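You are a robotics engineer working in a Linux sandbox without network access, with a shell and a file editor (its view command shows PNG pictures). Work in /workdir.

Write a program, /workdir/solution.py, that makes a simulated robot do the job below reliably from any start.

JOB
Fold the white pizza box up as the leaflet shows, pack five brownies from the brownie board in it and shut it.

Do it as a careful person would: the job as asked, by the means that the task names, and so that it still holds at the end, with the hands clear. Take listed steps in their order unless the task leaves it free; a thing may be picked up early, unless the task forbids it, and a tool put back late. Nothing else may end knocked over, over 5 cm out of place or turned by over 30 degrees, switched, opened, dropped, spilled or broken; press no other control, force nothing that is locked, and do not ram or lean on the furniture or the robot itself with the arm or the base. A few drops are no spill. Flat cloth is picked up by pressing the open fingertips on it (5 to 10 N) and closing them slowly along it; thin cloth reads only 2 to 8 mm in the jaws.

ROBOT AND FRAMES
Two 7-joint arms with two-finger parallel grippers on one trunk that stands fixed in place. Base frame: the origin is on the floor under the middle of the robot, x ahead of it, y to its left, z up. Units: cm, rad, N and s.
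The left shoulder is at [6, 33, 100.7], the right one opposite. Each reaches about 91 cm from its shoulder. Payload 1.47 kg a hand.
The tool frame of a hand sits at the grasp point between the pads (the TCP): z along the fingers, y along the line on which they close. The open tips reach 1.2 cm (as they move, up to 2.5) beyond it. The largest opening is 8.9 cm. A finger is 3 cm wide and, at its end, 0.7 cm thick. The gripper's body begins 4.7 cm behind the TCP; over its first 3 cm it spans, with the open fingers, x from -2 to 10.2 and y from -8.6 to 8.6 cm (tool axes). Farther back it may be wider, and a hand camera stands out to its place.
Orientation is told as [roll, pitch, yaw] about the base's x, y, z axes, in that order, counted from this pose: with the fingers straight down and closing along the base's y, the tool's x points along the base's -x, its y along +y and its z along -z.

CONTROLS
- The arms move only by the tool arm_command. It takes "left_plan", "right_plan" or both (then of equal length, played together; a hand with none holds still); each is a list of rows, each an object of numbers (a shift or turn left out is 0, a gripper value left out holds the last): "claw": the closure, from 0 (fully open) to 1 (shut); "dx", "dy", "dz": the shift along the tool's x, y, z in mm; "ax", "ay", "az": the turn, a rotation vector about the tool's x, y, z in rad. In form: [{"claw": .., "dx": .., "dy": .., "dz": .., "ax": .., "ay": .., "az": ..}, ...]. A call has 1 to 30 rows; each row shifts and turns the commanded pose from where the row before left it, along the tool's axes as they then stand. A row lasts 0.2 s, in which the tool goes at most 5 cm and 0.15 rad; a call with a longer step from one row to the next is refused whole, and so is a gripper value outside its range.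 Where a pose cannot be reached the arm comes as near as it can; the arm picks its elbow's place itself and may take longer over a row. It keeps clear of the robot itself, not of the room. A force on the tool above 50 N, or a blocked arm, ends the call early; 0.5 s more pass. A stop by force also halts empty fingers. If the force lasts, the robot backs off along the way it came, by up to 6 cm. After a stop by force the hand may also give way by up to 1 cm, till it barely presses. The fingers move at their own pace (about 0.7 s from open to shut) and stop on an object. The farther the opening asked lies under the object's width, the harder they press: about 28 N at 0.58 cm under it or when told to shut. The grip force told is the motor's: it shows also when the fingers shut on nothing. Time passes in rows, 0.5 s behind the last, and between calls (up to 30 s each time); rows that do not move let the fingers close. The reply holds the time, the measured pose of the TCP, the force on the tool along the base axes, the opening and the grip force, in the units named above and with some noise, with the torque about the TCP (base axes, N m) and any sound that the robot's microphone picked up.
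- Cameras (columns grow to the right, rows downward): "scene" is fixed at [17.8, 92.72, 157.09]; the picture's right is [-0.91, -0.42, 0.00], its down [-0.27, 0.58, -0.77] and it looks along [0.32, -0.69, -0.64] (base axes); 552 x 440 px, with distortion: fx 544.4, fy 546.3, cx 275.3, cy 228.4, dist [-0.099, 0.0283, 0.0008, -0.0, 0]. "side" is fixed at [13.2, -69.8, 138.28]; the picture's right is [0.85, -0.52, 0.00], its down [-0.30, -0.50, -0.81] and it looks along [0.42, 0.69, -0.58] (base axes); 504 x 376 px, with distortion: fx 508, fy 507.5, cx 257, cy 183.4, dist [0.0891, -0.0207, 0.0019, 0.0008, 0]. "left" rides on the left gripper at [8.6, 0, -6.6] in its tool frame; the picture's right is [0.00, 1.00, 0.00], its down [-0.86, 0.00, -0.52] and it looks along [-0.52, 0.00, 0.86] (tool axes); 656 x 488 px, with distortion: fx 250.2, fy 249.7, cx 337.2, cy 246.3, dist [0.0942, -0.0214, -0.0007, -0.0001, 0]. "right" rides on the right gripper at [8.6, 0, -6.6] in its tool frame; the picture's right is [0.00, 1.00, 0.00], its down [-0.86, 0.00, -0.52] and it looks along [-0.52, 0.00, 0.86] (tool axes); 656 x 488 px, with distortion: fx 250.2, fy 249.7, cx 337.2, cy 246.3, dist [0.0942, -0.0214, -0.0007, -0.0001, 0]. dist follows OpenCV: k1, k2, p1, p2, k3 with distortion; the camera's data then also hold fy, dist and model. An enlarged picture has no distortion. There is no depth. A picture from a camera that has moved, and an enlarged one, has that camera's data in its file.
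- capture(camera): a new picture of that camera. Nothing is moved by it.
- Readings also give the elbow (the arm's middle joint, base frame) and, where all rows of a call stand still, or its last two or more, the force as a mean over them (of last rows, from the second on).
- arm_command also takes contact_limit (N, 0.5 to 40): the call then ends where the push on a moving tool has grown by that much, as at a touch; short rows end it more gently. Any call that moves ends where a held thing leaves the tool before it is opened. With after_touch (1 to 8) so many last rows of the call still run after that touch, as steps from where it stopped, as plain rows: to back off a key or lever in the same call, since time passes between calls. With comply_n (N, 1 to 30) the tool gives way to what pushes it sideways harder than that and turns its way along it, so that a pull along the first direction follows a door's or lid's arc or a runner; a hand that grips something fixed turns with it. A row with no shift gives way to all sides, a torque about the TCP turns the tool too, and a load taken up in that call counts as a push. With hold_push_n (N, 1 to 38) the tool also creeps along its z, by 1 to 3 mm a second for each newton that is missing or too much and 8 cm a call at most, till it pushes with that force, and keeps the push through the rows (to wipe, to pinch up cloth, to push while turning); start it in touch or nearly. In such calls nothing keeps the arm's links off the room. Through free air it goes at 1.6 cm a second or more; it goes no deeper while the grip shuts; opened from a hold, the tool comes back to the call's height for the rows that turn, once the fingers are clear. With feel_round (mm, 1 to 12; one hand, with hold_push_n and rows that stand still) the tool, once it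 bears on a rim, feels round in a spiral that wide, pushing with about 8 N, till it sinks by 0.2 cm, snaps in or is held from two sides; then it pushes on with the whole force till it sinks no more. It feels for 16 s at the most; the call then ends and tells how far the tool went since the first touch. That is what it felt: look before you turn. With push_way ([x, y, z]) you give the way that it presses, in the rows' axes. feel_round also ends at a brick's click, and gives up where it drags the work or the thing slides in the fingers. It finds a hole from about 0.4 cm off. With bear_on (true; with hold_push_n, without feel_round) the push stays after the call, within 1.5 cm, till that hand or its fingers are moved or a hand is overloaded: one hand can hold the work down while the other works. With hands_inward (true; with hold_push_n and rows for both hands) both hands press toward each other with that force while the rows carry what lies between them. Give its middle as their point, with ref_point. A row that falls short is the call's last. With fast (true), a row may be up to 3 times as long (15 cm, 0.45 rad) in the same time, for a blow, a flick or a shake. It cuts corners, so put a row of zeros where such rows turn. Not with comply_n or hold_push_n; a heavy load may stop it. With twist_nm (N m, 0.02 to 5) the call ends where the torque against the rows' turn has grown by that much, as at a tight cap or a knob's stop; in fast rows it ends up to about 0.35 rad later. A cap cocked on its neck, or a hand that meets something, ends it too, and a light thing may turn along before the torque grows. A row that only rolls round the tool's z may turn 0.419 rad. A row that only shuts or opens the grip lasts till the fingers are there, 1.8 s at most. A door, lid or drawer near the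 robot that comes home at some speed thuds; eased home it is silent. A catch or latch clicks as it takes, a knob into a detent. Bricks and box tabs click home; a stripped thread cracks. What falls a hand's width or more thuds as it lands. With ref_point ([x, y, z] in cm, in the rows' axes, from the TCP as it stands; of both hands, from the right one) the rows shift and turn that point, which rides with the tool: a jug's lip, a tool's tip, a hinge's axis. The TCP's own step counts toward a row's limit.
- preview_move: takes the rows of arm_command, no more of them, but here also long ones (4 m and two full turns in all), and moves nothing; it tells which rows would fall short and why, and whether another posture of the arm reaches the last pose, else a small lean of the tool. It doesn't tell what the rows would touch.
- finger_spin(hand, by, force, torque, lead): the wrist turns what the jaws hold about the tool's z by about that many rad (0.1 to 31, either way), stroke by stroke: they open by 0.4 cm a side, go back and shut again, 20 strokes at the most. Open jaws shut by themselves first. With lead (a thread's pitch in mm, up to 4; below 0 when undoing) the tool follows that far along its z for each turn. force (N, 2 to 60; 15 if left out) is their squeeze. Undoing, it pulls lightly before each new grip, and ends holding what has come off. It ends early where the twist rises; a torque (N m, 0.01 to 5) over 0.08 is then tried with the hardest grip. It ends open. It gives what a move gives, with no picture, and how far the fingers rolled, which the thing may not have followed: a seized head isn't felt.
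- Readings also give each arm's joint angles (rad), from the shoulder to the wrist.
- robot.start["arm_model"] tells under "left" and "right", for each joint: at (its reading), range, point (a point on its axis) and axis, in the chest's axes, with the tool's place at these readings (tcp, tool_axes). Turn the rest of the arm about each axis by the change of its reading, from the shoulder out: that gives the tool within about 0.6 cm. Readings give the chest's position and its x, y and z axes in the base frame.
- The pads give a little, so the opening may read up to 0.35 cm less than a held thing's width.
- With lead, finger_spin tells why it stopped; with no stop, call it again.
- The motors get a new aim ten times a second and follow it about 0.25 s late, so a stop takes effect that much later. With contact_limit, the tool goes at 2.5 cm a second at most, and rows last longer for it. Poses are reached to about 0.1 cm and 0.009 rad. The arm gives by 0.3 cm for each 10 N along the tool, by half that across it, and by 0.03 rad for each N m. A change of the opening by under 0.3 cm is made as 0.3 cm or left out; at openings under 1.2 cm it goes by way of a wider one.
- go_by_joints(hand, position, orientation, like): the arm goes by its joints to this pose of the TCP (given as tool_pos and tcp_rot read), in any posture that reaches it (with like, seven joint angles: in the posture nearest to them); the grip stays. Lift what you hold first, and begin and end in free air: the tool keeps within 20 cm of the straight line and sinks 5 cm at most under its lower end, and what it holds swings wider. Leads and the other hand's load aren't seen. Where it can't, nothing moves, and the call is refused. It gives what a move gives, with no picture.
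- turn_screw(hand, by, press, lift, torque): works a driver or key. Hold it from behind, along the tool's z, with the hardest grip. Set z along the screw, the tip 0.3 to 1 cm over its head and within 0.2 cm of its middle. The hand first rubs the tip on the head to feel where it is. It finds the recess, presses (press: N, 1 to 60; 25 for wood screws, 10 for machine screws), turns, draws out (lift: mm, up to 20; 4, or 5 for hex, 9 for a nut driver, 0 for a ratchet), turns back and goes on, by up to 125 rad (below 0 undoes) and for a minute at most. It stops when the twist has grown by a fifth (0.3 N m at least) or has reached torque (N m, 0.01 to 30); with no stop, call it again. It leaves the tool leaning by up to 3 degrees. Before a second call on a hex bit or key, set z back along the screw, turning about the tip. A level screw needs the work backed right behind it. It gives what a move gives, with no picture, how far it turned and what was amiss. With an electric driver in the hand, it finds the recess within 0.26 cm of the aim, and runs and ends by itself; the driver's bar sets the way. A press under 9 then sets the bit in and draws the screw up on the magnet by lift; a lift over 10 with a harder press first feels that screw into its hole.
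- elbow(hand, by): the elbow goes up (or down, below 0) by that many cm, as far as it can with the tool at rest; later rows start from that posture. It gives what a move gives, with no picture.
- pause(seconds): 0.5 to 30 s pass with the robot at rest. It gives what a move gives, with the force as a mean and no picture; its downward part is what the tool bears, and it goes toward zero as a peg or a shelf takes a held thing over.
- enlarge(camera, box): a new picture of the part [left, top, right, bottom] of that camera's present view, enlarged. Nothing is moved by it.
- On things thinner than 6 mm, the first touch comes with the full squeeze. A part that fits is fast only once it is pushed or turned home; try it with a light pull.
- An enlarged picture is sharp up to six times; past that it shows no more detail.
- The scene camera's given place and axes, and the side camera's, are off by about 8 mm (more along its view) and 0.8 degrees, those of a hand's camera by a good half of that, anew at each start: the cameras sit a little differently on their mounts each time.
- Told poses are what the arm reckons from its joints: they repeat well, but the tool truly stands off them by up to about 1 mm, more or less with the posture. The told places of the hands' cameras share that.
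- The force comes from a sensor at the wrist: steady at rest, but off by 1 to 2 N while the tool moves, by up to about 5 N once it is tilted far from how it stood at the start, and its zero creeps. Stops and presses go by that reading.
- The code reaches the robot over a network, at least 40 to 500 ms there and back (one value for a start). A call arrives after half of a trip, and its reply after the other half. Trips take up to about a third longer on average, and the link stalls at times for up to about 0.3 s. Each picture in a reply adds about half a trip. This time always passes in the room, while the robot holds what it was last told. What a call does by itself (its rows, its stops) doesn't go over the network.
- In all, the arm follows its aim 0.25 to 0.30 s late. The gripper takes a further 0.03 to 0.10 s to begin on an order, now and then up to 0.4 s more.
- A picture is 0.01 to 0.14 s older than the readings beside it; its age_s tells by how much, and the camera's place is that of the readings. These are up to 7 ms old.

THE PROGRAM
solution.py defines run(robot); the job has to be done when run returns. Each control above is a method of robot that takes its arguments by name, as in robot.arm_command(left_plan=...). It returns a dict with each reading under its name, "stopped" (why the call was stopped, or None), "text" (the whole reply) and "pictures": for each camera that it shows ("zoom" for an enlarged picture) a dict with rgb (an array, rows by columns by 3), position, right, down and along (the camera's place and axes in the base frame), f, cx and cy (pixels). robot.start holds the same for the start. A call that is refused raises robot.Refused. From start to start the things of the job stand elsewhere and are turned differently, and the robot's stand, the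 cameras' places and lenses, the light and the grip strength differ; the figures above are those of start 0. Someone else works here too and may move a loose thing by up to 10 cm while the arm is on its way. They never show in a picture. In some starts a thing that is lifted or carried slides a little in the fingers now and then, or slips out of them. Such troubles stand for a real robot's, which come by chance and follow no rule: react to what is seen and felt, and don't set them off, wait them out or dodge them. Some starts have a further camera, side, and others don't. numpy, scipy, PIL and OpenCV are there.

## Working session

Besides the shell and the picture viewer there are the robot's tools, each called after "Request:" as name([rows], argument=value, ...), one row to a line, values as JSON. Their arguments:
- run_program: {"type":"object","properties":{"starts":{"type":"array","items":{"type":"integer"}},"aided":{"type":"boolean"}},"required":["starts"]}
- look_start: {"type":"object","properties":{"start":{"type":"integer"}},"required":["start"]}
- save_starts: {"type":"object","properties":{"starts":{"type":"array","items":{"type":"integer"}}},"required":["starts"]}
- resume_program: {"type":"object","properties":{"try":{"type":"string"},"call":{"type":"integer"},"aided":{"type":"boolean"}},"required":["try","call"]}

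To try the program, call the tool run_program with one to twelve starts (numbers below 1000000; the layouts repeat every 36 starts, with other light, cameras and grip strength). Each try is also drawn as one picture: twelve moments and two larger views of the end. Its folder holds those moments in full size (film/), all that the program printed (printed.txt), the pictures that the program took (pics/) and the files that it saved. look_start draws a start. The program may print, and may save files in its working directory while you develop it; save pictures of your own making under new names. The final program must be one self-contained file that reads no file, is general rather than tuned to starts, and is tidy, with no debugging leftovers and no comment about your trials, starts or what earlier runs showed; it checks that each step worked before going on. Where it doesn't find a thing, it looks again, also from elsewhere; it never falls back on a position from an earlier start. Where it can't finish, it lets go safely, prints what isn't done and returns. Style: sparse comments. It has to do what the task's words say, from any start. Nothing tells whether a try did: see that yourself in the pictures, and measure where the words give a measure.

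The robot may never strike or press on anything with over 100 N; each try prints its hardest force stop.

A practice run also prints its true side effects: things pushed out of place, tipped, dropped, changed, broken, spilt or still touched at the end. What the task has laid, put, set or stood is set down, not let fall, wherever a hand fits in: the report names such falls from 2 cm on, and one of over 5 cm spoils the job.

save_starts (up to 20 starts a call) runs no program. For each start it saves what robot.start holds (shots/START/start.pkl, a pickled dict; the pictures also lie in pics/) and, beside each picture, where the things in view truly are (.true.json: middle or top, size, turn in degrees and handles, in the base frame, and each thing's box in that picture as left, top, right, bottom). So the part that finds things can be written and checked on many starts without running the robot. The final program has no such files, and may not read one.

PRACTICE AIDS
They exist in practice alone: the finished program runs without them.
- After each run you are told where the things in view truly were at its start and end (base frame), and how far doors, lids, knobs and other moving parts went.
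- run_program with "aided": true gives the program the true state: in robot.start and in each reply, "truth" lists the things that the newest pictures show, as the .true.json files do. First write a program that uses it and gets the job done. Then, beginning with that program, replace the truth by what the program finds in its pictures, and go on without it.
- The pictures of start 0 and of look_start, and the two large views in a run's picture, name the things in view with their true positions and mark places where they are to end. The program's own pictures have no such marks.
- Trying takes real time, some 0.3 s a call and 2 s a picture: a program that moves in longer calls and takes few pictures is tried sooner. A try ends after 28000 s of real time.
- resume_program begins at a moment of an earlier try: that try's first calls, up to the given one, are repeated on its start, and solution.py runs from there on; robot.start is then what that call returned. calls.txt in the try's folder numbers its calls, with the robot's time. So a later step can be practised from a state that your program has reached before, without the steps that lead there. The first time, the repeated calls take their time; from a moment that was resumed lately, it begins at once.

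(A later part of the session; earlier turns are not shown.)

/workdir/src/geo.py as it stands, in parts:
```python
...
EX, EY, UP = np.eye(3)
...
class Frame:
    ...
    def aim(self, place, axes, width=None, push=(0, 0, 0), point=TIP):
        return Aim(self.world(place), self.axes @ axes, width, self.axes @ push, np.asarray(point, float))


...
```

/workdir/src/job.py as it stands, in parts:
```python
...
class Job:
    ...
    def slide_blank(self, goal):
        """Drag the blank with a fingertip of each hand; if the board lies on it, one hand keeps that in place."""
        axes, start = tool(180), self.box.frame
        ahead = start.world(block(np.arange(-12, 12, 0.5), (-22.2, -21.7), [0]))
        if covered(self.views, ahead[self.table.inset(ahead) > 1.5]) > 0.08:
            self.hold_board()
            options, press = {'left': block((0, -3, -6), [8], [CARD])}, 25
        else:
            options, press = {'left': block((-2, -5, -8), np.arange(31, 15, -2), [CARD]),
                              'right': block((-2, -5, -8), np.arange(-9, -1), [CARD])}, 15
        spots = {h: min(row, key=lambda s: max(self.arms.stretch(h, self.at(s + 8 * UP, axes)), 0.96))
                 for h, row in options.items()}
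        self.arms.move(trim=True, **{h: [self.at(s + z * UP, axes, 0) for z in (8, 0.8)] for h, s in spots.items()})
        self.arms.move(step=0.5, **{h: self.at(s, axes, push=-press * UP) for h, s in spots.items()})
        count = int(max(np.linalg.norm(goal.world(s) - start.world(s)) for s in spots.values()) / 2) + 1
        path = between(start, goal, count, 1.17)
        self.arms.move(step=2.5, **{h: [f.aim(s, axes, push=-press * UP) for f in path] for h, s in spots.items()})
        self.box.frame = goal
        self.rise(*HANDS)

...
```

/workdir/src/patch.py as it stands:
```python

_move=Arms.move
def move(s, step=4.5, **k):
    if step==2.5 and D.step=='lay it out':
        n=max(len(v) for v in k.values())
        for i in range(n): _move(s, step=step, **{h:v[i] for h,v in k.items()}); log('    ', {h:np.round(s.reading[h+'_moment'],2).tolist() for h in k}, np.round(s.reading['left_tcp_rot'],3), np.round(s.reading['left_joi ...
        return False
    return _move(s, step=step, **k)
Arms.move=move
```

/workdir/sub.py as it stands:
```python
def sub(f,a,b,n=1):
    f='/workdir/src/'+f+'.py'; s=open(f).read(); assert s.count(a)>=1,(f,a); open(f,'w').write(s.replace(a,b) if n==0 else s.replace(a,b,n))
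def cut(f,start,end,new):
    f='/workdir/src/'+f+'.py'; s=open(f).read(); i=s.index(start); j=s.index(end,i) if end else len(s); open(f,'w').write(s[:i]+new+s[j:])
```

```bash
cd /workdir && cp final_099.bak solution.py; r=$(ls runs | tail -1 | cut -c1-3); ./T $r 113 1 200 | sed -n 9,60p
```

```text
  File "solution.py", line 1763, in go
    D.step = name; save_state(s, i); log(f'== {i} {name} call {D.n} robot {s.arms.reading["time"]:.0f}s real {_time.time()-D.t0:.0f}s'); step()
                                                                                                                                         ~~~~^^
  File "solution.py", line 1622, in <lambda>
    ('lay it out', lambda: self.settle(self.FLAT_ROOM, 10, 68, self.slide_blank)),
                           ~~~~~~~~~~~^^^^^^^^^^^^^^^^^^^^^^^^^^^^^^^^^^^^^^^^^^
  File "solution.py", line 1068, in settle
    self.achieve('move the box to a free place', placed, lambda: shift(goal), (180, 180))
    ~~~~~~~~~~~~^^^^^^^^^^^^^^^^^^^^^^^^^^^^^^^^^^^^^^^^^^^^^^^^^^^^^^^^^^^^^^^^^^^^^^^^^
  File "solution.py", line 1009, in achieve
    act()
    ~~~^^
  File "solution.py", line 1068, in <lambda>
    self.achieve('move the box to a free place', placed, lambda: shift(goal), (180, 180))
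                                                                 ~~~~~^^^^^^
  File "solution.py", line 1104, in slide_blank
    if covered(self.views, ahead[self.table.inset(ahead) > 1.5]) > 0.08:
       ~~~~~~~^^^^^^^^^^^^^^^^^^^^^^^^^^^^^^^^^^^^^^^^^^^^^^^^^^
  File "solution.py", line 1731, in covered
    c = _cov(views, points); log('  COVERED', round(c, 3)); return c
  File "solution.py", line 444, in covered
    shown, brown, _ = np.any([wood_at(view, points) for view in views], 0)
    ^^^^^^^^^^^^^^^
TypeError: cannot unpack non-iterable numpy.bool object
```

```bash
cd /workdir && cat >> src/patch.py <<'EOF'
_cov2=covered
def covered(views, points): return _cov2(views, points) if views else 1
EOF
./M from=100_start113:1 last=1
```

```text
resume 100_start113 call 15
Tue Dec 29 14:56:59 2026
```

Request:
resume_program(try="100_start113", call=15, aided=true)

```text
start 113: the program ran to its end; ended at 84 s after 45 calls; force stops 0; side effects: none; picture: runs/102_start113/film.png
truly, at the start (base frame, cm): white pizza box middle [55.4, -5.9, 74.2], turned 33.0 degrees; brownie middle [72.6, -35.0, 76.1], turned -103.0 degrees; white pizza box inside top [55.3, -5.8, 74.3], turned 33.0 degrees; brownie middle [63.5, -36.8, 76.0], turned -100.0 degrees; brownie middle [56.8, -27.8, 76.2], turned -105.0 degrees; brownie middle [65.1, -29.6, 76.2], turned -106.0 degrees; brownie middle [55.2, -34.9, 76.0], turned -97.0 degrees; white pizza box back wall middle [48.7, 4.3, 74.2], turned to 0.0 degrees (shut 90.0, open 0.0); white pizza box left back ear middle [38.9, -2.2, 74.2], turned to 0.0 degrees (shut 90.0, open 0.0); white pizza box left side middle [45.6, -12.4, 74.2], turned to 0.1 degrees (shut 90.0, open 0.0); white pizza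 box lid middle [42.2, 14.0, 74.2], turned to -0.0 degrees (shut 90.0, open 0.0); white pizza box left lid wing middle [33.1, 8.4, 74.1], turned to 0.0 degrees (shut 90.0, open 0.0); white pizza box right back ear middle [58.5, 10.7, 74.2], turned to 0.0 degrees (shut 90.0, open 0.0); white pizza box right side middle [65.2, 0.5, 74.2], turned to -0.0 degrees (shut 90.0, open 0.0); white pizza box front wall middle [62.2, -16.1, 74.2], turned to -0.0 degrees (shut 90.0, open 0.0); white pizza box left front ear middle [52.4, -22.6, 74.2], turned to -0.1 degrees (shut 90.0, open 0.0)
truly, at the end (base frame, cm): white pizza box middle [50.0, 10.0, 74.2], turned 1.0 degrees; brownie middle [72.6, -35.0, 75.9], turned -103.0 degrees; white pizza box inside top [50.0, 10.2, 74.3], turned 1.0 degrees; brownie middle [63.5, -36.7, 75.9], turned -100.0 degrees; brownie middle [56.8, -27.7, 75.9], turned -105.0 degrees; brownie middle [65.1, -29.6, 75.9], turned -106.0 degrees; brownie middle [55.2, -34.8, 75.9], turned -97.0 degrees; white pizza box wall top middle [50.2, -5.1, 74.2], turned to 0.0 degrees (shut 90.0, open 0.0); white pizza box front wall middle [50.2, -2.2, 74.2], turned to 0.1 degrees (shut 90.0, open 0.0); white pizza box inner wall middle [50.2, -7.9, 74.2], turned to 0.0 degrees (shut 90.0, open 0.0); white pizza box back wall middle [49.8, 22.2, 74.2], turned to -0.0 degrees (shut 90.0, open 0.0); white pizza box lid middle [49.6, 33.9, 74.1], turned to 0.0 degrees (shut 90.0, open 0.0); white pizza box right front ear middle [61.9, -2.1, 74.2], turned to 0.0 degrees (shut 90.0, open 0.0); white pizza box right back ear middle [61.5, 22.4, 74.2], turned to 0.0 degrees (shut 90.0, open 0.0); white pizza box right lid wing middle [60.3, 34.5, 74.2],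 turned to 0.1 degrees (shut 90.0, open 0.0); white pizza box left front ear middle [38.5, -2.4, 74.2], turned to 0.1 degrees (shut 90.0, open 0.0)
truly, parts that move: white pizza box back wall turns from 90 (shut) to 0 (open) degrees: 0 at the start, 0 to 0 on the way, -0 at the end; white pizza box left back ear turns from 90 (shut) to 0 (open) degrees: 0 at the start, 0 to 0 on the way, 0 at the end; white pizza box left side turns from 90 (shut) to 0 (open) degrees: 0.1 at the start, 0 to 0.1 on the way, 0 at the end; white pizza box lid turns from 90 (shut) to 0 (open) degrees: -0 at the start, -0 to 0.1 on the way, 0 at the end; white pizza box left lid wing turns from 90 (shut) to 0 (open) degrees: 0 at the start, 0 to 0.1 on the way, 0.1 at the end; white pizza box right back ear turns from 90 (shut) to 0 (open) degrees: 0 at the start, 0 to 0.1 on the way, 0 at the end; white pizza box right side turns from 90 (shut) to 0 (open) degrees: -0 at the start, -0 to -0 on the way, 0 at the end; white pizza box front wall turns from 90 (shut) to 0 (open) degrees: -0 at the start, -0 to 0.1 on the way, 0.1 at the end
```

```bash
cd /workdir && cp final_099.bak solution.py; r=$(ls runs | tail -1 | cut -c1-3); ./T $r 113 1 170 | sed -n 9,50p
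```

```text
[23] 40 r(-8.65 -29.07 -0.10) F(0 0 6) w8.88 g1.0  
[24] 42 bear_on give 0.65 l(2.97 17.07 16.68) F(-0 0 0) w0.00 r(-8.65 -29.07 -0.11) F(-0 -0 8) w8.92
[25] 44 l(-0.06 8.05 1.08) F(-0 -0 0) w0.00 |r F(-1 -0 8)   El[23,24,123,0.4,0.6,0.2]
[26] 45 l(-0.09 8.32 0.18) F(-2 5 26) w0.00 |r F(0 -1 7)  
[27] 46 l(0.42 9.47 0.17) F(-6 -10 20) w0.00 |r F(0 0 7)  
     {'left': [-0.31, -0.09, 0.01]} [ 0.014 -0.003 -2.644] [ 0.39  0.53  0.22  1.96 -0.17  0.66  1.21]
[28] 47 l(1.61 11.64 0.18) F(-6 -10 21) w0.00 |r F(-0 0 8)  
     {'left': [-0.24, -0.08, -0.01]} [ 0.016 -0.004 -2.717] [ 0.33  0.49  0.24  2.02 -0.17  0.63  1.1 ]
[29] 48 l(2.72 13.72 0.18) F(-5 -9 20) w0.00 |r F(0 1 8)  
     {'left': [-0.27, -0.08, 0.0]} [ 0.01  -0.002 -2.794] [ 0.28  0.46  0.25  2.08 -0.18  0.61  1.  ]
[30] 49 l(3.86 15.70 0.16) F(-6 -10 21) w0.00 |r F(-0 1 8)  
     {'left': [-0.22, -0.06, 0.04]} [ 0.016  0.    -2.873] [ 0.22  0.43  0.26  2.13 -0.18  0.59  0.88]
[31] 50 l(5.03 17.79 0.18) F(-4 -8 22) w0.00 |r F(-0 0 6)  
     {'left': [-0.24, -0.1, -0.01]} [ 0.009  0.002 -2.946] [ 0.18  0.4   0.27  2.18 -0.18  0.58  0.77]
   BOX MOVED [55.5, -2.6, 74.2] 33.0 -> [54.9, -1.1, 74.2] 31.0
[32] 50 l(6.05 19.54 0.18) F(-5 -8 22) w0.00 |r F(-1 1 8)   El[21,30,126,0.1,0.4,0.3]
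     {'left': [-0.17, -0.08, 0.03]} [ 0.011  0.003 -3.019] [ 0.13  0.38  0.28  2.22 -0.18  0.56  0.66]
   BOX MOVED [54.9, -1.1, 74.2] 31.0 -> [54.4, 0.7, 74.2] 29.0
[33] 51 l(7.14 21.46 0.16) F(-4 -8 22) w0.00 |r F(-1 1 8)  
     {'left': [-0.21, 0.01, 0.11]} [ 0.007  0.004 -3.094] [ 0.08  0.35  0.29  2.26 -0.18  0.55  0.55]
   BOX MOVED [54.4, 0.7, 74.2] 29.0 -> [53.7, 2.3, 74.2] 27.0
[34] 52 l(8.15 23.28 0.18) F(-5 -8 22) w0.00 |r F(-0 1 9)  
     {'left': [-0.21, 0.03, 0.09]} [0.005 0.002 3.112] [ 0.02  0.34  0.3   2.29 -0.18  0.54  0.43]
   BOX MOVED [53.7, 2.3, 74.2] 27.0 -> [53.0, 4.1, 74.2] 25.0
[35] 53 l(9.17 25.15 0.15) F(-4 -8 21) w0.00 |r F(-1 1 9)  
     {'left': [-0.19, -0.05, 0.09]} [0.009 0.002 3.035] [-0.04  0.32  0.31  2.32 -0.17  0.53  0.3 ]
[36] 54 ease_off l(-0.29 10.13 0.15) F(0 -8 22) w0.00 r(16.64 -45.18 4.11) F(0 0 0) w8.88
[37] 56 l(-0.29 10.15 9.98) F(-0 0 -0) w0.00 r(16.69 -45.24 10.00) F(0 -0 0) w8.88   El[13,32,130,-0.1,0.1,0.4]
[38] 59 l(3.06 17.03 17.01) F(-0 0 0) w0.00 r(3.06 -15.08 16.90) F(-0 -0 0) w0.00   Er[17,-27,128,0.5,0.3,0.1]
  LOOK True 239/249 1.7s at [52.94  4.29 74.02] 25.4 true ([52.9, 4.3, 74.2], 25.0) 
  COVERED 0.0
[41] 64 l(-1.96 31.04 1.14) F(-0 0 0) w0.00 r(-2.02 -9.01 0.94) F(-0 -0 0) w0.00   Er[24,-24,122,0.4,0.6,0.1]
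[42] 66 l(-2.19 31.09 0.18) F(-2 2 17) w0.00 r(-2.33 -9.07 0.21) F(-4 -0 16) w0.00  
[43] 66 l(-0.21 32.02 0.18) F(-8 -4 18) w0.00 r(-2.78 -8.17 0.23) F(4 -3 12) w0.00  
     {'left': [-0.12, 0.0, -0.05], 'right': [0.03, -0.08, 0.09]} [ 0.002 -0.007 -2.777] [-0.24  0.    0.23  2.74  0.01  0.4   0.35]
[44] 67 l(1.96 33.04 0.17) F(-8 -4 18) w0.00 r(-3.53 -6.91 0.22) F(3 -4 13) w0.00  
     {'left': [-0.11, 0.0, -0.09], 'right': [0.01, -0.1, -0.02]} [ 0.002 -0.009 -2.854] [-0.27  0.04  0.21  2.69 -0.01  0.42  0.24]
[45] 68 l(4.09 33.87 0.19) F(-9 -3 19) w0.00 r(-4.27 -5.55 0.21) F(2 -5 13) w0.00  
     {'left': [-0.08, 0.0, 0.02], 'right': [-0.07, -0.06, 0.05]} [ 0.004 -0.009 -2.927] [-0.3   0.09  0.19  2.63 -0.03  0.44  0.13]
[46] 69 l(6.23 34.52 0.16) F(-8 -3 19) w0.00 r(-4.97 -4.14 0.22) F(1 -6 14) w0.00  
     {'left': [-0.14, 0.01, -0.02], 'right': [-0.04, -0.11, 0.01]} [ 0.005 -0.009 -3.   ] [-0.32  0.14  0.18  2.57 -0.04  0.45  0.03]
[47] 70 l(8.35 35.08 0.17) F(-8 -1 18) w0.00 r(-5.68 -2.64 0.20) F(2 -4 13) w0.00  
```

```bash
cd /workdir && python3 - <<'EOF'
from sub import *
sub('job',"self.arms.move(step=2.5, **{h: [f.aim(s, axes, push=-press * UP)","self.arms.move(step=0.8, **{h: [f.aim(s, axes, push=-press * UP)")
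open('src/patch.py','w').write('''
_cov2=covered
def covered(views, points): return _cov2(views, points) if views else 1
''')
EOF
./M from=100_start113:1 last=1
```

```text
resume 100_start113 call 15
Tue Dec 29 14:59:35 2026
```

Request:
resume_program(try="100_start113", call=15)

```text
start 113: the program ran to its end; ended at 70 s after 24 calls; force stops 0; side effects: none; picture: runs/103_start113/film.png
truly, at the start (base frame, cm): white pizza box middle [55.4, -5.9, 74.2], turned 33.0 degrees; brownie middle [72.6, -35.0, 76.1], turned -103.0 degrees; white pizza box inside top [55.3, -5.8, 74.3], turned 33.0 degrees; brownie middle [63.5, -36.8, 76.0], turned -100.0 degrees; brownie middle [56.8, -27.8, 76.2], turned -105.0 degrees; brownie middle [65.1, -29.6, 76.2], turned -106.0 degrees; brownie middle [55.2, -34.9, 76.0], turned -97.0 degrees; white pizza box back wall middle [48.7, 4.3, 74.2], turned to 0.0 degrees (shut 90.0, open 0.0); white pizza box left back ear middle [38.9, -2.2, 74.2], turned to 0.0 degrees (shut 90.0, open 0.0); white pizza box left side middle [45.6, -12.4, 74.2], turned to 0.1 degrees (shut 90.0, open 0.0); white pizza box lid middle [42.2, 14.0, 74.2], turned to -0.0 degrees (shut 90.0, open 0.0); white pizza box left lid wing middle [33.1, 8.4, 74.1], turned to 0.0 degrees (shut 90.0, open 0.0); white pizza box right back ear middle [58.5, 10.7, 74.2], turned to 0.0 degrees (shut 90.0, open 0.0); white pizza box right side middle [65.2, 0.5, 74.2], turned to -0.0 degrees (shut 90.0, open 0.0); white pizza box front wall middle [62.2, -16.1, 74.2], turned to -0.0 degrees (shut 90.0, open 0.0); white pizza box left front ear middle [52.4, -22.6, 74.2], turned to -0.1 degrees (shut 90.0, open 0.0)
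truly, at the end (base frame, cm): white pizza box middle [50.2, 10.0, 74.2], turned 1.0 degrees; brownie middle [72.6, -35.0, 75.9], turned -103.0 degrees; white pizza box inside top [50.2, 10.2, 74.3], turned 1.0 degrees; brownie middle [63.5, -36.7, 75.9], turned -100.0 degrees; brownie middle [56.8, -27.8, 75.9], turned -105.0 degrees; brownie middle [65.1, -29.6, 75.9], turned -106.0 degrees; brownie middle [55.2, -34.9, 75.9], turned -97.0 degrees; white pizza box wall top middle [50.5, -5.1, 74.2], turned to 0.0 degrees (shut 90.0, open 0.0); white pizza box front wall middle [50.4, -2.2, 74.2], turned to 0.0 degrees (shut 90.0, open 0.0); white pizza box inner wall middle [50.6, -8.0, 74.2], turned to 0.0 degrees (shut 90.0, open 0.0); white pizza box back wall middle [50.0, 22.2, 74.2], turned to -0.0 degrees (shut 90.0, open 0.0); white pizza box lid middle [49.8, 33.9, 74.1], turned to 0.0 degrees (shut 90.0, open 0.0); white pizza box right front ear middle [62.1, -2.0, 74.2], turned to 0.0 degrees (shut 90.0, open 0.0); white pizza box right back ear middle [61.7, 22.4, 74.2], turned to 0.0 degrees (shut 90.0, open 0.0); white pizza box right lid wing middle [60.5, 34.5, 74.2], turned to 0.1 degrees (shut 90.0, open 0.0); white pizza box left front ear middle [38.8, -2.5, 74.2], turned to 0.0 degrees (shut 90.0, open 0.0)
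truly, parts that move: white pizza box back wall turns from 90 (shut) to 0 (open) degrees: 0 at the start, 0 to 0 on the way, -0 at the end; white pizza box left back ear turns from 90 (shut) to 0 (open) degrees: 0 at the start, 0 to 0 on the way, 0 at the end; white pizza box left side turns from 90 (shut) to 0 (open) degrees: 0.1 at the start, 0 to 0.1 on the way, 0 at the end; white pizza box lid turns from 90 (shut) to 0 (open) degrees: -0 at the start, -0 to -0 on the way, 0 at the end; white pizza box left lid wing turns from 90 (shut) to 0 (open) degrees: 0 at the start, 0 to 0.1 on the way, 0.1 at the end; white pizza box right back ear turns from 90 (shut) to 0 (open) degrees: 0 at the start, 0 to 0 on the way, 0 at the end; white pizza box right side turns from 90 (shut) to 0 (open) degrees: -0 at the start, -0 to -0 on the way, 0 at the end; white pizza box front wall turns from 90 (shut) to 0 (open) degrees: -0 at the start, -0 to -0 on the way, 0 at the end
```

```bash
cd /workdir && cp final_099.bak solution.py; r=$(ls runs | tail -1 | cut -c1-3); ./T $r 113 1 170 | sed -n 11,40p
```

```text
[25] 43 l(-0.07 8.05 1.12) F(-0 0 0) w0.00 |r F(-1 0 8)   El[23,24,123,0.4,0.5,0.2]
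[26] 45 l(-0.12 8.31 0.16) F(-3 5 26) w0.00 |r F(0 -1 7)  
[27] 51 l(9.39 24.98 0.18) F(-7 -9 27) w0.00 |r F(0 1 9)   El[20,32,127,-0.0,0.3,0.3]
[28] 52 ease_off l(-0.03 10.24 0.19) F(1 -10 26) w0.00 r(16.62 -45.21 4.07) F(-0 0 0) w8.88
[29] 54 l(-0.02 10.29 10.03) F(-0 0 -0) w0.00 r(16.67 -45.17 10.01) F(-0 0 -0) w8.88   El[14,32,129,-0.1,0.1,0.3]
[30] 56 l(3.07 17.04 16.99) F(0 -0 0) w0.00 r(3.02 -14.99 16.91) F(0 -0 0) w0.00   Er[17,-27,128,0.5,0.3,0.1]
  LOOK True 240/253 1.5s at [52.24  6.16 74.02] 22.6 true [] 
  COVERED 0.0
[33] 60 l(-1.93 31.02 1.11) F(0 0 -0) w0.00 r(-2.02 -9.00 0.98) F(-0 0 0) w0.00   Er[24,-23,122,0.5,0.6,0.1]
[34] 62 l(-2.20 31.11 0.21) F(-4 1 17) w0.00 r(-2.20 -9.01 0.22) F(-4 -1 15) w0.00  
[35] 66 l(10.38 34.12 0.18) F(-6 1 15) w0.00 r(-6.99 -2.19 0.24) F(3 -5 12) w0.00   El[18,37,128,-0.4,0.3,0.2]
[36] 68 l(-0.77 31.61 10.01) F(-0 -0 0) w0.00 r(-2.91 -8.55 10.16) F(-0 0 -0) w0.00   El[12,34,130,-0.4,0.0,0.2] Er[17,-24,127,0.7,0.3,0.0]
[37] 70 l(3.03 17.08 17.04) F(0 0 1) w0.00 r(2.99 -14.90 17.09) F(-0 -0 0) w0.00  
  LOOK True 242/253 0.2s at [50.19  9.97 74.02] 1.1 true [] 
```

```bash
cd /workdir && rm src/patch.py && ./M final && diff final_099.bak solution.py; cp solution.py final_104.bak
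```

```text
Tue Dec 29 15:01:36 2026
1116c1116
<         self.arms.move(step=2.5, **{h: [f.aim(s, axes, push=-press * UP) for f in path] for h, s in spots.items()})
---
>         self.arms.move(step=0.8, **{h: [f.aim(s, axes, push=-press * UP) for f in path] for h, s in spots.items()})
```

Request:
run_program(starts=[136,137,138,139,140,141,142,143,144,145,146,147])

```text
start 136: the program ran to its end; ended at 683 s after 370 calls; force stops 0; side effects: none; picture: runs/104_start136/film.png
truly, at the start (base frame, cm): white pizza box middle [58.6, 6.4, 74.1], turned 21.0 degrees; brownie middle [72.2, -29.8, 75.9], turned 68.0 degrees; white pizza box inside top [58.6, 6.6, 74.3], turned 21.0 degrees; brownie middle [61.3, -32.6, 75.9], turned 59.0 degrees; brownie middle [64.6, -26.0, 75.9], turned 66.0 degrees; brownie middle [68.9, -36.4, 75.9], turned 61.0 degrees; brownie middle [55.4, -25.4, 75.9], turned 63.0 degrees; white pizza box left side middle [47.7, 2.3, 74.1], turned to 0.0 degrees (shut 90.0, open 0.0); white pizza box left back ear middle [43.4, 13.7, 74.1], turned to 0.0 degrees (shut 90.0, open 0.0); white pizza box left front ear middle [52.0, -9.2, 74.1], turned to -0.0 degrees (shut 90.0, open 0.0); white pizza box back wall middle [54.3, 17.9, 74.1], turned to -0.0 degrees (shut 90.0, open 0.0); white pizza box left lid wing middle [40.0, 25.3, 74.1], turned to 0.0 degrees (shut 90.0, open 0.0); white pizza box front wall middle [62.9, -5.0, 74.1], turned to -0.0 degrees (shut 90.0, open 0.0); white pizza box lid middle [50.2, 28.8, 74.1], turned to 0.0 degrees (shut 90.0, open 0.0); brownie board middle [63.0, -29.3, 74.5], turned 63.0 degrees; white pizza box wall top middle [64.0, -7.7, 74.1], turned to -0.0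 degrees (shut 90.0, open 0.0)
truly, at the end (base frame, cm): white pizza box middle [49.4, 0.8, 74.1], turned 0.0 degrees; brownie middle [54.3, 4.7, 75.2], turned 90.0 degrees; white pizza box inside top [49.4, 1.0, 74.3], turned 0.0 degrees; brownie middle [54.3, -2.2, 75.2], turned 90.0 degrees; brownie middle [49.3, 1.1, 75.2], turned 90.0 degrees; brownie middle [44.3, 4.7, 75.2], turned 90.0 degrees; brownie middle [44.2, -2.1, 75.2], turned 90.0 degrees; white pizza box wall top middle [49.4, -8.5, 79.3], turned to 82.0 degrees (shut 90.0, open 0.0); white pizza box front wall middle [49.4, -8.9, 76.7], turned to 89.5 degrees (shut 90.0, open 0.0); white pizza box inner wall middle [49.4, -8.1, 76.8], turned to 97.1 degrees (shut 90.0, open 0.0); white pizza box right front ear middle [55.6, -8.5, 76.7], turned to 89.6 degrees (shut 90.0, open 0.0); white pizza box lid flap middle [49.4, -7.8, 76.5], turned to 88.1 degrees (shut 90.0, open 0.0); white pizza box back wall middle [49.5, 10.5, 76.7], turned to 90.0 degrees (shut 90.0, open 0.0); white pizza box right back ear middle [55.8, 10.1, 76.7], turned to 89.6 degrees (shut 90.0, open 0.0); white pizza box left front ear middle [43.2, -8.5, 76.7], turned to 89.6 degrees (shut 90.0, open 0.0); white pizza box left back ear middle [43.2, 10.2, 76.7], turned to 89.6 degrees (shut 90.0, open 0.0)
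truly, parts that move: white pizza box left side turns from 90 (shut) to 0 (open) degrees: 0 at the start, 0 to 142 on the way, 89.4 at the end; white pizza box left back ear turns from 90 (shut) to 0 (open) degrees: 0 at the start, -16.1 to 156.4 on the way, 89.6 at the end; white pizza box left front ear turns from 90 (shut) to 0 (open) degrees: -0 at the start, -16.1 to 150.1 on the way, 89.6 at the end; white pizza box back wall turns from 90 (shut) to 0 (open) degrees: -0 at the start, -0.4 to 90.5 on the way, 90 at the end; white pizza box left lid wing turns from 90 (shut) to 0 (open) degrees: 0 at the start, 0 to 162.4 on the way, 94.8 at the end; white pizza box front wall turns from 90 (shut) to 0 (open) degrees: -0 at the start, -0 to 90.6 on the way, 89.5 at the end; white pizza box lid turns from 90 (shut) to 0 (open) degrees: 0 at the start, -1.1 to 92.1 on the way, 92.1 at the end; white pizza box wall top turns from 90 (shut) to 0 (open) degrees: -0 at the start, -0 to 97 on the way, 82 at the end
The box is folded, holds five brownies and is shut.

start 137: the program ran to its end; ended at 683 s after 361 calls; force stops 0; side effects: none; picture: runs/104_start137/film.png
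truly, at the start (base frame, cm): white pizza box middle [54.8, 5.1, 74.2], turned -4.0 degrees; brownie middle [56.1, -33.1, 75.9], turned -46.0 degrees; white pizza box inside top [54.9, 5.2, 74.3], turned -4.0 degrees; brownie middle [67.4, -32.1, 75.9], turned -41.0 degrees; brownie middle [70.6, -23.4, 75.9], turned -44.0 degrees; brownie middle [61.5, -38.3, 75.9], turned -39.0 degrees; brownie middle [62.0, -27.0, 75.9], turned -47.0 degrees; white pizza box left side middle [43.2, 5.9, 74.2], turned to -0.0 degrees (shut 90.0, open 0.0); white pizza box left front ear middle [42.3, -6.4, 74.2], turned to 0.0 degrees (shut 90.0, open 0.0); white pizza box front wall middle [54.0, -7.1, 74.2], turned to 0.0 degrees (shut 90.0, open 0.0); white pizza box left back ear middle [44.0, 18.0, 74.2], turned to -0.0 degrees (shut 90.0, open 0.0); white pizza box wall top middle [53.8, -10.0, 74.2], turned to 0.0 degrees (shut 90.0, open 0.0); white pizza box back wall middle [55.7, 17.3, 74.2], turned to -0.1 degrees (shut 90.0, open 0.0); white pizza box inner wall middle [53.6, -12.9, 74.1], turned to 0.0 degrees (shut 90.0, open 0.0); white pizza box right side middle [66.5, 4.3, 74.2], turned to -0.0 degrees (shut 90.0, open 0.0); white pizza box right front ear middle [65.7, -8.0, 74.2], turned to 0.0 degrees (shut 90.0, open 0.0)
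truly, at the end (base frame, cm): white pizza box middle [49.7, 1.1, 74.1], turned -1.0 degrees; brownie middle [54.9, 4.8, 75.2], turned -1.0 degrees; white pizza box inside top [49.7, 1.3, 74.3], turned -1.0 degrees; brownie middle [54.7, -1.8, 75.2], turned -1.0 degrees; white pizza box wall top middle [49.5, -8.2, 79.3], turned to 82.0 degrees (shut 90.0, open 0.0); white pizza box front wall middle [49.5, -8.5, 76.7], turned to 89.5 degrees (shut 90.0, open 0.0); white pizza box inner wall middle [49.5, -7.8, 76.8], turned to 97.2 degrees (shut 90.0, open 0.0); white pizza box right front ear middle [55.7, -8.3, 76.7], turned to 89.6 degrees (shut 90.0, open 0.0); white pizza box lid flap middle [49.5, -7.4, 76.5], turned to 85.3 degrees (shut 90.0, open 0.0); white pizza box back wall middle [49.9, 10.9, 76.7], turned to 87.7 degrees (shut 90.0, open 0.0); white pizza box right back ear middle [56.2, 10.3, 76.7], turned to 89.5 degrees (shut 90.0, open 0.0); white pizza box left front ear middle [43.3, -8.1, 76.7], turned to 89.6 degrees (shut 90.0, open 0.0); white pizza box left back ear middle [43.6, 10.6, 76.7], turned to 89.7 degrees (shut 90.0, open 0.0); white pizza box lid middle [49.7, 1.8, 78.9], turned to 94.4 degrees (shut 90.0, open 0.0); white pizza box right lid wing middle [58.3, 1.4, 76.9], turned to 93.8 degrees (shut 90.0, open 0.0); white pizza box right side middle [58.9, 0.9, 76.7], turned to 89.6 degrees (shut 90.0, open 0.0)
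truly, parts that move: white pizza box left side turns from 90 (shut) to 0 (open) degrees: -0 at the start, -0 to 142.3 on the way, 89.6 at the end; white pizza box left front ear turns from 90 (shut) to 0 (open) degrees: 0 at the start, -16.9 to 149.8 on the way, 89.6 at the end; white pizza box front wall turns from 90 (shut) to 0 (open) degrees: 0 at the start, 0 to 90.6 on the way, 89.5 at the end; white pizza box left back ear turns from 90 (shut) to 0 (open) degrees: -0 at the start, -16.9 to 155.7 on the way, 89.7 at the end; white pizza box wall top turns from 90 (shut) to 0 (open) degrees: 0 at the start, 0 to 96.3 on the way, 82 at the end; white pizza box back wall turns from 90 (shut) to 0 (open) degrees: -0.1 at the start, -0.7 to 90.5 on the way, 87.7 at the end; white pizza box inner wall turns from 90 (shut) to 0 (open) degrees: 0 at the start, -0.2 to 108.7 on the way, 97.2 at the end; white pizza box right side turns from 90 (shut) to 0 (open) degrees: -0 at the start, -0 to 138.9 on the way, 89.6 at the end
The box is folded, holds five brownies and is shut.

start 138: the program ran to its end; ended at 245 s after 133 calls; force stops 3, the hardest at 57 N; side effects: none; picture: runs/104_start138/film.png
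truly, at the start (base frame, cm): white pizza box middle [51.7, 8.1, 74.2], turned -2.0 degrees; brownie middle [56.8, -20.8, 75.9], turned -113.0 degrees; white pizza box inside top [51.7, 8.2, 74.3], turned -2.0 degrees; brownie middle [48.7, -18.0, 75.9], turned -111.0 degrees; brownie middle [54.3, -27.8, 75.9], turned -106.0 degrees; brownie middle [63.6, -27.1, 75.9], turned -109.0 degrees; brownie middle [46.3, -25.0, 75.9], turned -104.0 degrees; white pizza box left side middle [40.0, 8.5, 74.2], turned to -0.0 degrees (shut 90.0, open 0.0); brownie board middle [55.6, -24.3, 74.5], turned -109.0 degrees; white pizza box left back ear middle [40.4, 20.6, 74.2], turned to -0.0 degrees (shut 90.0, open 0.0); white pizza box back wall middle [52.1, 20.3, 74.2], turned to -0.1 degrees (shut 90.0, open 0.0); white pizza box left front ear middle [39.6, -3.8, 74.2], turned to 0.0 degrees (shut 90.0, open 0.0); white pizza box front wall middle [51.3, -4.1, 74.2], turned to 0.0 degrees (shut 90.0, open 0.0); white pizza box wall top middle [51.2, -7.0, 74.2], turned to 0.0 degrees (shut 90.0, open 0.0); white pizza box right side middle [63.5, 7.7, 74.2], turned to -0.0 degrees (shut 90.0, open 0.0); white pizza box inner wall middle [51.2, -9.9, 74.1], turned to 0.0 degrees (shut 90.0, open 0.0)
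truly, at the end (base frame, cm): white pizza box middle [51.8, 8.0, 74.2], turned -2.0 degrees; brownie middle [57.0, -20.5, 75.9], turned -114.0 degrees; white pizza box inside top [51.9, 8.2, 74.3], turned -2.0 degrees; brownie middle [49.7, -17.5, 75.9], turned -112.0 degrees; brownie middle [54.5, -27.4, 75.9], turned -107.0 degrees; brownie middle [63.7, -26.9, 75.9], turned -110.0 degrees; brownie middle [46.5, -24.6, 75.9], turned -105.0 degrees; white pizza box left back ear middle [42.8, 20.5, 76.7], turned to -0.8 degrees (shut 90.0, open 0.0); white pizza box right front ear middle [58.2, -1.8, 77.2], turned to 86.5 degrees (shut 90.0, open 0.0); white pizza box inner wall middle [51.1, -10.0, 74.2], turned to -0.1 degrees (shut 90.0, open 0.0); white pizza box wall top middle [51.2, -7.1, 74.2], turned to 0.3 degrees (shut 90.0, open 0.0); white pizza box back wall middle [52.3, 20.2, 74.2], turned to -0.0 degrees (shut 90.0, open 0.0); white pizza box left front ear middle [44.8, -1.3, 77.1], turned to 85.0 degrees (shut 90.0, open 0.0); white pizza box front wall middle [51.4, -4.2, 74.1], turned to -0.0 degrees (shut 90.0, open 0.0); white pizza box lid middle [52.8, 31.9, 74.1], turned to 0.0 degrees (shut 90.0, open 0.0); white pizza box right back ear middle [61.9, 19.8, 76.7], turned to -0.7 degrees (shut 90.0, open 0.0)
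truly, parts that move: white pizza box left side turns from 90 (shut) to 0 (open) degrees: -0 at the start, -0 to 141.6 on the way, 81.4 at the end; white pizza box left back ear turns from 90 (shut) to 0 (open) degrees: -0 at the start, -14.6 to -0 on the way, -0.8 at the end; white pizza box back wall turns from 90 (shut) to 0 (open) degrees: -0.1 at the start, -0.2 to 0 on the way, -0 at the end; white pizza box left front ear turns from 90 (shut) to 0 (open) degrees: 0 at the start, -14.6 to 147.4 on the way, 85 at the end; white pizza box front wall turns from 90 (shut) to 0 (open) degrees: 0 at the start, 0 to 0.1 on the way, -0 at the end; white pizza box wall top turns from 90 (shut) to 0 (open) degrees: 0 at the start, 0 to 0.3 on the way, 0.3 at the end; white pizza box right side turns from 90 (shut) to 0 (open) degrees: -0 at the start, -0 to 139.2 on the way, 80 at the end; white pizza box inner wall turns from 90 (shut) to 0 (open) degrees: 0 at the start, -0.1 to 0 on the way, -0.1 at the end
raise the edge of the front: the edge of the inner wall was not felt
raise the edge of the front: stopped in row 5 (right hand): the force on the tool passed its limit at 57 N (the readings are from after the stop)
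raise the edge of the front: stopped in row 5 (right hand): the force on the tool passed its limit at 50 N (the readings are from after the stop)
raise the edge of the front: stopped in row 5 (right hand): the force on the tool passed its limit at 50 N (the readings are from after the stop)
Stopped: could not raise the edge of the front. Not done: edge of the front up, front wall up and locked, make room for the lid, back ears in, flap up, near wing up, far wing up, back wall up, pack five brownies, shut the lid

start 139: the program ran to its end; ended at 639 s after 389 calls; force stops 1, the hardest at 50 N; side effects: none; picture: runs/104_start139/film.png
truly, at the start (base frame, cm): white pizza box middle [46.2, 9.4, 74.1], turned -25.0 degrees; brownie middle [61.0, -28.1, 75.9], turned -98.0 degrees; white pizza box inside top [46.3, 9.5, 74.3], turned -25.0 degrees; brownie middle [44.7, -21.9, 75.9], turned -101.0 degrees; brownie middle [52.0, -30.5, 75.9], turned -96.0 degrees; brownie middle [43.6, -29.2, 75.9], turned -93.0 degrees; brownie middle [53.1, -23.2, 75.9], turned -102.0 degrees; white pizza box front wall middle [41.2, -1.8, 74.1], turned to -0.0 degrees (shut 90.0, open 0.0); brownie board middle [52.6, -26.8, 74.5], turned -98.0 degrees; white pizza box wall top middle [40.0, -4.4, 74.1], turned to -0.0 degrees (shut 90.0, open 0.0); white pizza box right side middle [56.9, 4.5, 74.1], turned to 0.0 degrees (shut 90.0, open 0.0); white pizza box right front ear middle [51.8, -6.6, 74.1], turned to -0.0 degrees (shut 90.0, open 0.0); white pizza box inner wall middle [38.8, -7.0, 74.1], turned to 0.0 degrees (shut 90.0, open 0.0); white pizza box left side middle [35.6, 14.2, 74.1], turned to 0.0 degrees (shut 90.0, open 0.0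); white pizza box left front ear middle [30.5, 3.1, 74.1], turned to -0.0 degrees (shut 90.0, open 0.0); white pizza box back wall middle [51.3, 20.5, 74.1], turned to -0.0 degrees (shut 90.0, open 0.0)
truly, at the end (base frame, cm): white pizza box middle [50.3, 1.2, 74.1], turned 0.0 degrees; brownie middle [55.1, 5.1, 75.2], turned -90.0 degrees; white pizza box inside top [50.3, 1.4, 74.3], turned 0.0 degrees; brownie middle [55.1, -1.8, 75.2], turned -90.0 degrees; brownie middle [50.1, 1.7, 75.2], turned -90.0 degrees; brownie middle [45.1, 5.0, 75.2], turned -90.0 degrees; brownie middle [45.0, -1.7, 75.2], turned -90.0 degrees; white pizza box wall top middle [50.3, -8.1, 79.3], turned to 82.0 degrees (shut 90.0, open 0.0); white pizza box front wall middle [50.3, -8.5, 76.7], turned to 89.5 degrees (shut 90.0, open 0.0); white pizza box inner wall middle [50.3, -7.7, 76.8], turned to 97.1 degrees (shut 90.0, open 0.0); white pizza box right front ear middle [56.5, -8.1, 76.7], turned to 89.6 degrees (shut 90.0, open 0.0); white pizza box lid flap middle [50.3, -7.4, 76.5], turned to 88.1 degrees (shut 90.0, open 0.0); white pizza box back wall middle [50.3, 10.9, 76.7], turned to 90.0 degrees (shut 90.0, open 0.0); white pizza box right back ear middle [56.6, 10.6, 76.7], turned to 89.6 degrees (shut 90.0, open 0.0); white pizza box left front ear middle [44.0, -8.1, 76.7], turned to 89.6 degrees (shut 90.0, open 0.0); white pizza box left back ear middle [44.0, 10.6, 76.7], turned to 89.6 degrees (shut 90.0, open 0.0)
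truly, parts that move: white pizza box front wall turns from 90 (shut) to 0 (open) degrees: -0 at the start, -0.1 to 90.8 on the way, 89.5 at the end; white pizza box wall top turns from 90 (shut) to 0 (open) degrees: -0 at the start, -0 to 96.4 on the way, 82 at the end; white pizza box right side turns from 90 (shut) to 0 (open) degrees: 0 at the start, 0 to 138.1 on the way, 89.4 at the end; white pizza box right front ear turns from 90 (shut) to 0 (open) degrees: -0 at the start, -7.3 to 150.1 on the way, 89.6 at the end; white pizza box inner wall turns from 90 (shut) to 0 (open) degrees: 0 at the start, -0.3 to 108.7 on the way, 97.1 at the end; white pizza box left side turns from 90 (shut) to 0 (open) degrees: 0 at the start, 0 to 142.2 on the way, 89.4 at the end; white pizza box left front ear turns from 90 (shut) to 0 (open) degrees: -0 at the start, -16.7 to 149.8 on the way, 89.6 at the end; white pizza box back wall turns from 90 (shut) to 0 (open) degrees: -0 at the start, -0.4 to 90.5 on the way, 90 at the end
fold the near wing up: stopped in row 3 (left hand): the force on the tool passed its limit at 50 N (the readings are from after the stop)
The box is folded, holds five brownies and is shut.

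start 140: the program ran to its end; ended at 663 s after 360 calls; force stops 0; side effects: none; picture: runs/104_start140/film.png
truly, at the start (base frame, cm): white pizza box middle [59.6, 10.6, 74.1], turned 21.0 degrees; brownie middle [55.7, -34.9, 75.9], turned -84.0 degrees; white pizza box inside top [59.5, 10.8, 74.3], turned 21.0 degrees; brownie middle [72.7, -31.1, 75.9], turned -90.0 degrees; brownie middle [64.2, -34.8, 75.9], turned -87.0 degrees; brownie middle [55.7, -27.5, 75.9], turned -92.0 degrees; brownie middle [64.2, -27.4, 75.9], turned -93.0 degrees; white pizza box left side middle [48.6, 6.4, 74.1], turned to 0.0 degrees (shut 90.0, open 0.0); white pizza box left back ear middle [44.2, 17.7, 74.1], turned to 0.0 degrees (shut 90.0, open 0.0); white pizza box left front ear middle [53.1, -5.0, 74.1], turned to -0.0 degrees (shut 90.0, open 0.0); white pizza box back wall middle [55.1, 22.0, 74.1], turned to -0.0 degrees (shut 90.0, open 0.0); white pizza box front wall middle [64.0, -0.8, 74.1], turned to -0.0 degrees (shut 90.0, open 0.0); white pizza box wall top middle [65.0, -3.5, 74.1], turned to -0.0 degrees (shut 90.0, open 0.0); white pizza box inner wall middle [66.0, -6.1, 74.1], turned to -0.0 degrees (shut 90.0, open 0.0); white pizza box left lid wing middle [40.8, 29.4, 74.1], turned to 0.0 degrees (shut 90.0, open 0.0); white pizza box right side middle [70.5, 14.9, 74.1], turned to 0.0 degrees (shut 90.0, open 0.0)
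truly, at the end (base frame, cm): white pizza box middle [53.3, 0.5, 74.1], turned 0.0 degrees; brownie middle [58.3, 4.5, 75.2], turned -90.0 degrees; white pizza box inside top [53.3, 0.7, 74.3], turned 0.0 degrees; brownie middle [58.2, -2.5, 75.2], turned -90.0 degrees; brownie middle [53.2, 0.9, 75.2], turned -90.0 degrees; brownie middle [48.1, 4.3, 75.2], turned -90.0 degrees; brownie middle [48.2, -2.4, 75.2], turned -90.0 degrees; white pizza box wall top middle [53.3, -8.8, 79.3], turned to 82.4 degrees (shut 90.0, open 0.0); white pizza box front wall middle [53.3, -9.2, 76.7], turned to 89.5 degrees (shut 90.0, open 0.0); white pizza box inner wall middle [53.3, -8.5, 76.8], turned to 96.7 degrees (shut 90.0, open 0.0); white pizza box right front ear middle [59.6, -8.9, 76.7], turned to 89.6 degrees (shut 90.0, open 0.0); white pizza box lid flap middle [53.3, -8.1, 76.5], turned to 87.8 degrees (shut 90.0, open 0.0); white pizza box back wall middle [53.4, 10.2, 76.7], turned to 89.7 degrees (shut 90.0, open 0.0); white pizza box right back ear middle [59.7, 9.8, 76.7], turned to 89.8 degrees (shut 90.0, open 0.0); white pizza box left front ear middle [47.1, -8.8, 76.7], turned to 89.6 degrees (shut 90.0, open 0.0); white pizza box left back ear middle [47.1, 9.9, 76.7], turned to 89.6 degrees (shut 90.0, open 0.0)
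truly, parts that move: white pizza box left side turns from 90 (shut) to 0 (open) degrees: 0 at the start, 0 to 142.5 on the way, 89.4 at the end; white pizza box left back ear turns from 90 (shut) to 0 (open) degrees: 0 at the start, -17.5 to 154.5 on the way, 89.6 at the end; white pizza box left front ear turns from 90 (shut) to 0 (open) degrees: -0 at the start, -17.5 to 149.7 on the way, 89.6 at the end; white pizza box back wall turns from 90 (shut) to 0 (open) degrees: -0 at the start, -0.7 to 90.5 on the way, 89.7 at the end; white pizza box front wall turns from 90 (shut) to 0 (open) degrees: -0 at the start, -0.1 to 90.6 on the way, 89.5 at the end; white pizza box wall top turns from 90 (shut) to 0 (open) degrees: -0 at the start, -0 to 97 on the way, 82.4 at the end; white pizza box inner wall turns from 90 (shut) to 0 (open) degrees: -0 at the start, -0.3 to 107.9 on the way, 96.7 at the end; white pizza box left lid wing turns from 90 (shut) to 0 (open) degrees: 0 at the start, 0 to 158.8 on the way, 92.5 at the end
The box is folded, holds five brownies and is shut.

start 141: the program ran to its end; ended at 755 s after 378 calls; force stops 0; side effects: none; picture: runs/104_start141/film.png
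truly, at the start (base frame, cm): white pizza box middle [62.8, -5.1, 74.2], turned 18.0 degrees; brownie middle [56.3, -37.7, 75.9], turned -105.0 degrees; white pizza box inside top [62.7, -5.0, 74.3], turned 18.0 degrees; brownie middle [50.5, -28.0, 75.9], turned -110.0 degrees; brownie middle [48.2, -35.0, 75.9], turned -103.0 degrees; brownie middle [65.5, -36.8, 75.9], turned -108.0 degrees; brownie middle [58.6, -30.6, 75.9], turned -112.0 degrees; white pizza box left back ear middle [47.8, 2.7, 74.2], turned to -0.0 degrees (shut 90.0, open 0.0); white pizza box back wall middle [58.9, 6.5, 74.2], turned to -0.1 degrees (shut 90.0, open 0.0); white pizza box left side middle [51.7, -8.8, 74.2], turned to -0.0 degrees (shut 90.0, open 0.0); white pizza box left lid wing middle [44.9, 14.5, 74.1], turned to 0.0 degrees (shut 90.0, open 0.0); white pizza box lid middle [55.2, 17.6, 74.1], turned to 0.1 degrees (shut 90.0, open 0.0); white pizza box right back ear middle [70.0, 10.1, 74.2], turned to -0.0 degrees (shut 90.0, open 0.0); white pizza box right side middle [73.9, -1.4, 74.2], turned to -0.0 degrees (shut 90.0, open 0.0); white pizza box left front ear middle [55.6, -20.4, 74.2], turned to 0.0 degrees (shut 90.0, open 0.0); white pizza box right lid wing middle [65.3, 21.3, 74.1], turned to 0.0 degrees (shut 90.0, open 0.0)
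truly, at the end (base frame, cm): white pizza box middle [49.3, 0.9, 74.1], turned -1.0 degrees; brownie middle [54.2, 4.6, 75.2], turned -91.0 degrees; brownie middle [54.1, -2.1, 75.2], turned -91.0 degrees; brownie middle [49.1, 1.3, 75.2], turned -91.0 degrees; brownie middle [44.2, 4.8, 75.2], turned -91.0 degrees; brownie middle [44.1, -2.0, 75.2], turned -91.0 degrees; white pizza box wall top middle [49.1, -8.5, 79.3], turned to 82.1 degrees (shut 90.0, open 0.0); white pizza box front wall middle [49.1, -8.8, 76.7], turned to 89.5 degrees (shut 90.0, open 0.0); white pizza box inner wall middle [49.1, -8.1, 76.8], turned to 97.0 degrees (shut 90.0, open 0.0); white pizza box right front ear middle [55.3, -8.6, 76.7], turned to 89.6 degrees (shut 90.0, open 0.0); white pizza box lid flap middle [49.1, -7.7, 76.5], turned to 87.8 degrees (shut 90.0, open 0.0); white pizza box back wall middle [49.4, 10.6, 76.7], turned to 89.7 degrees (shut 90.0, open 0.0); white pizza box right back ear middle [55.7, 10.1, 76.7], turned to 89.6 degrees (shut 90.0, open 0.0); white pizza box left front ear middle [42.8, -8.3, 76.7], turned to 89.6 degrees (shut 90.0, open 0.0); white pizza box left back ear middle [43.1, 10.3, 76.7], turned to 89.6 degrees (shut 90.0, open 0.0); white pizza box lid middle [49.3, 1.4, 78.9], turned to 92.4 degrees (shut 90.0, open 0.0)
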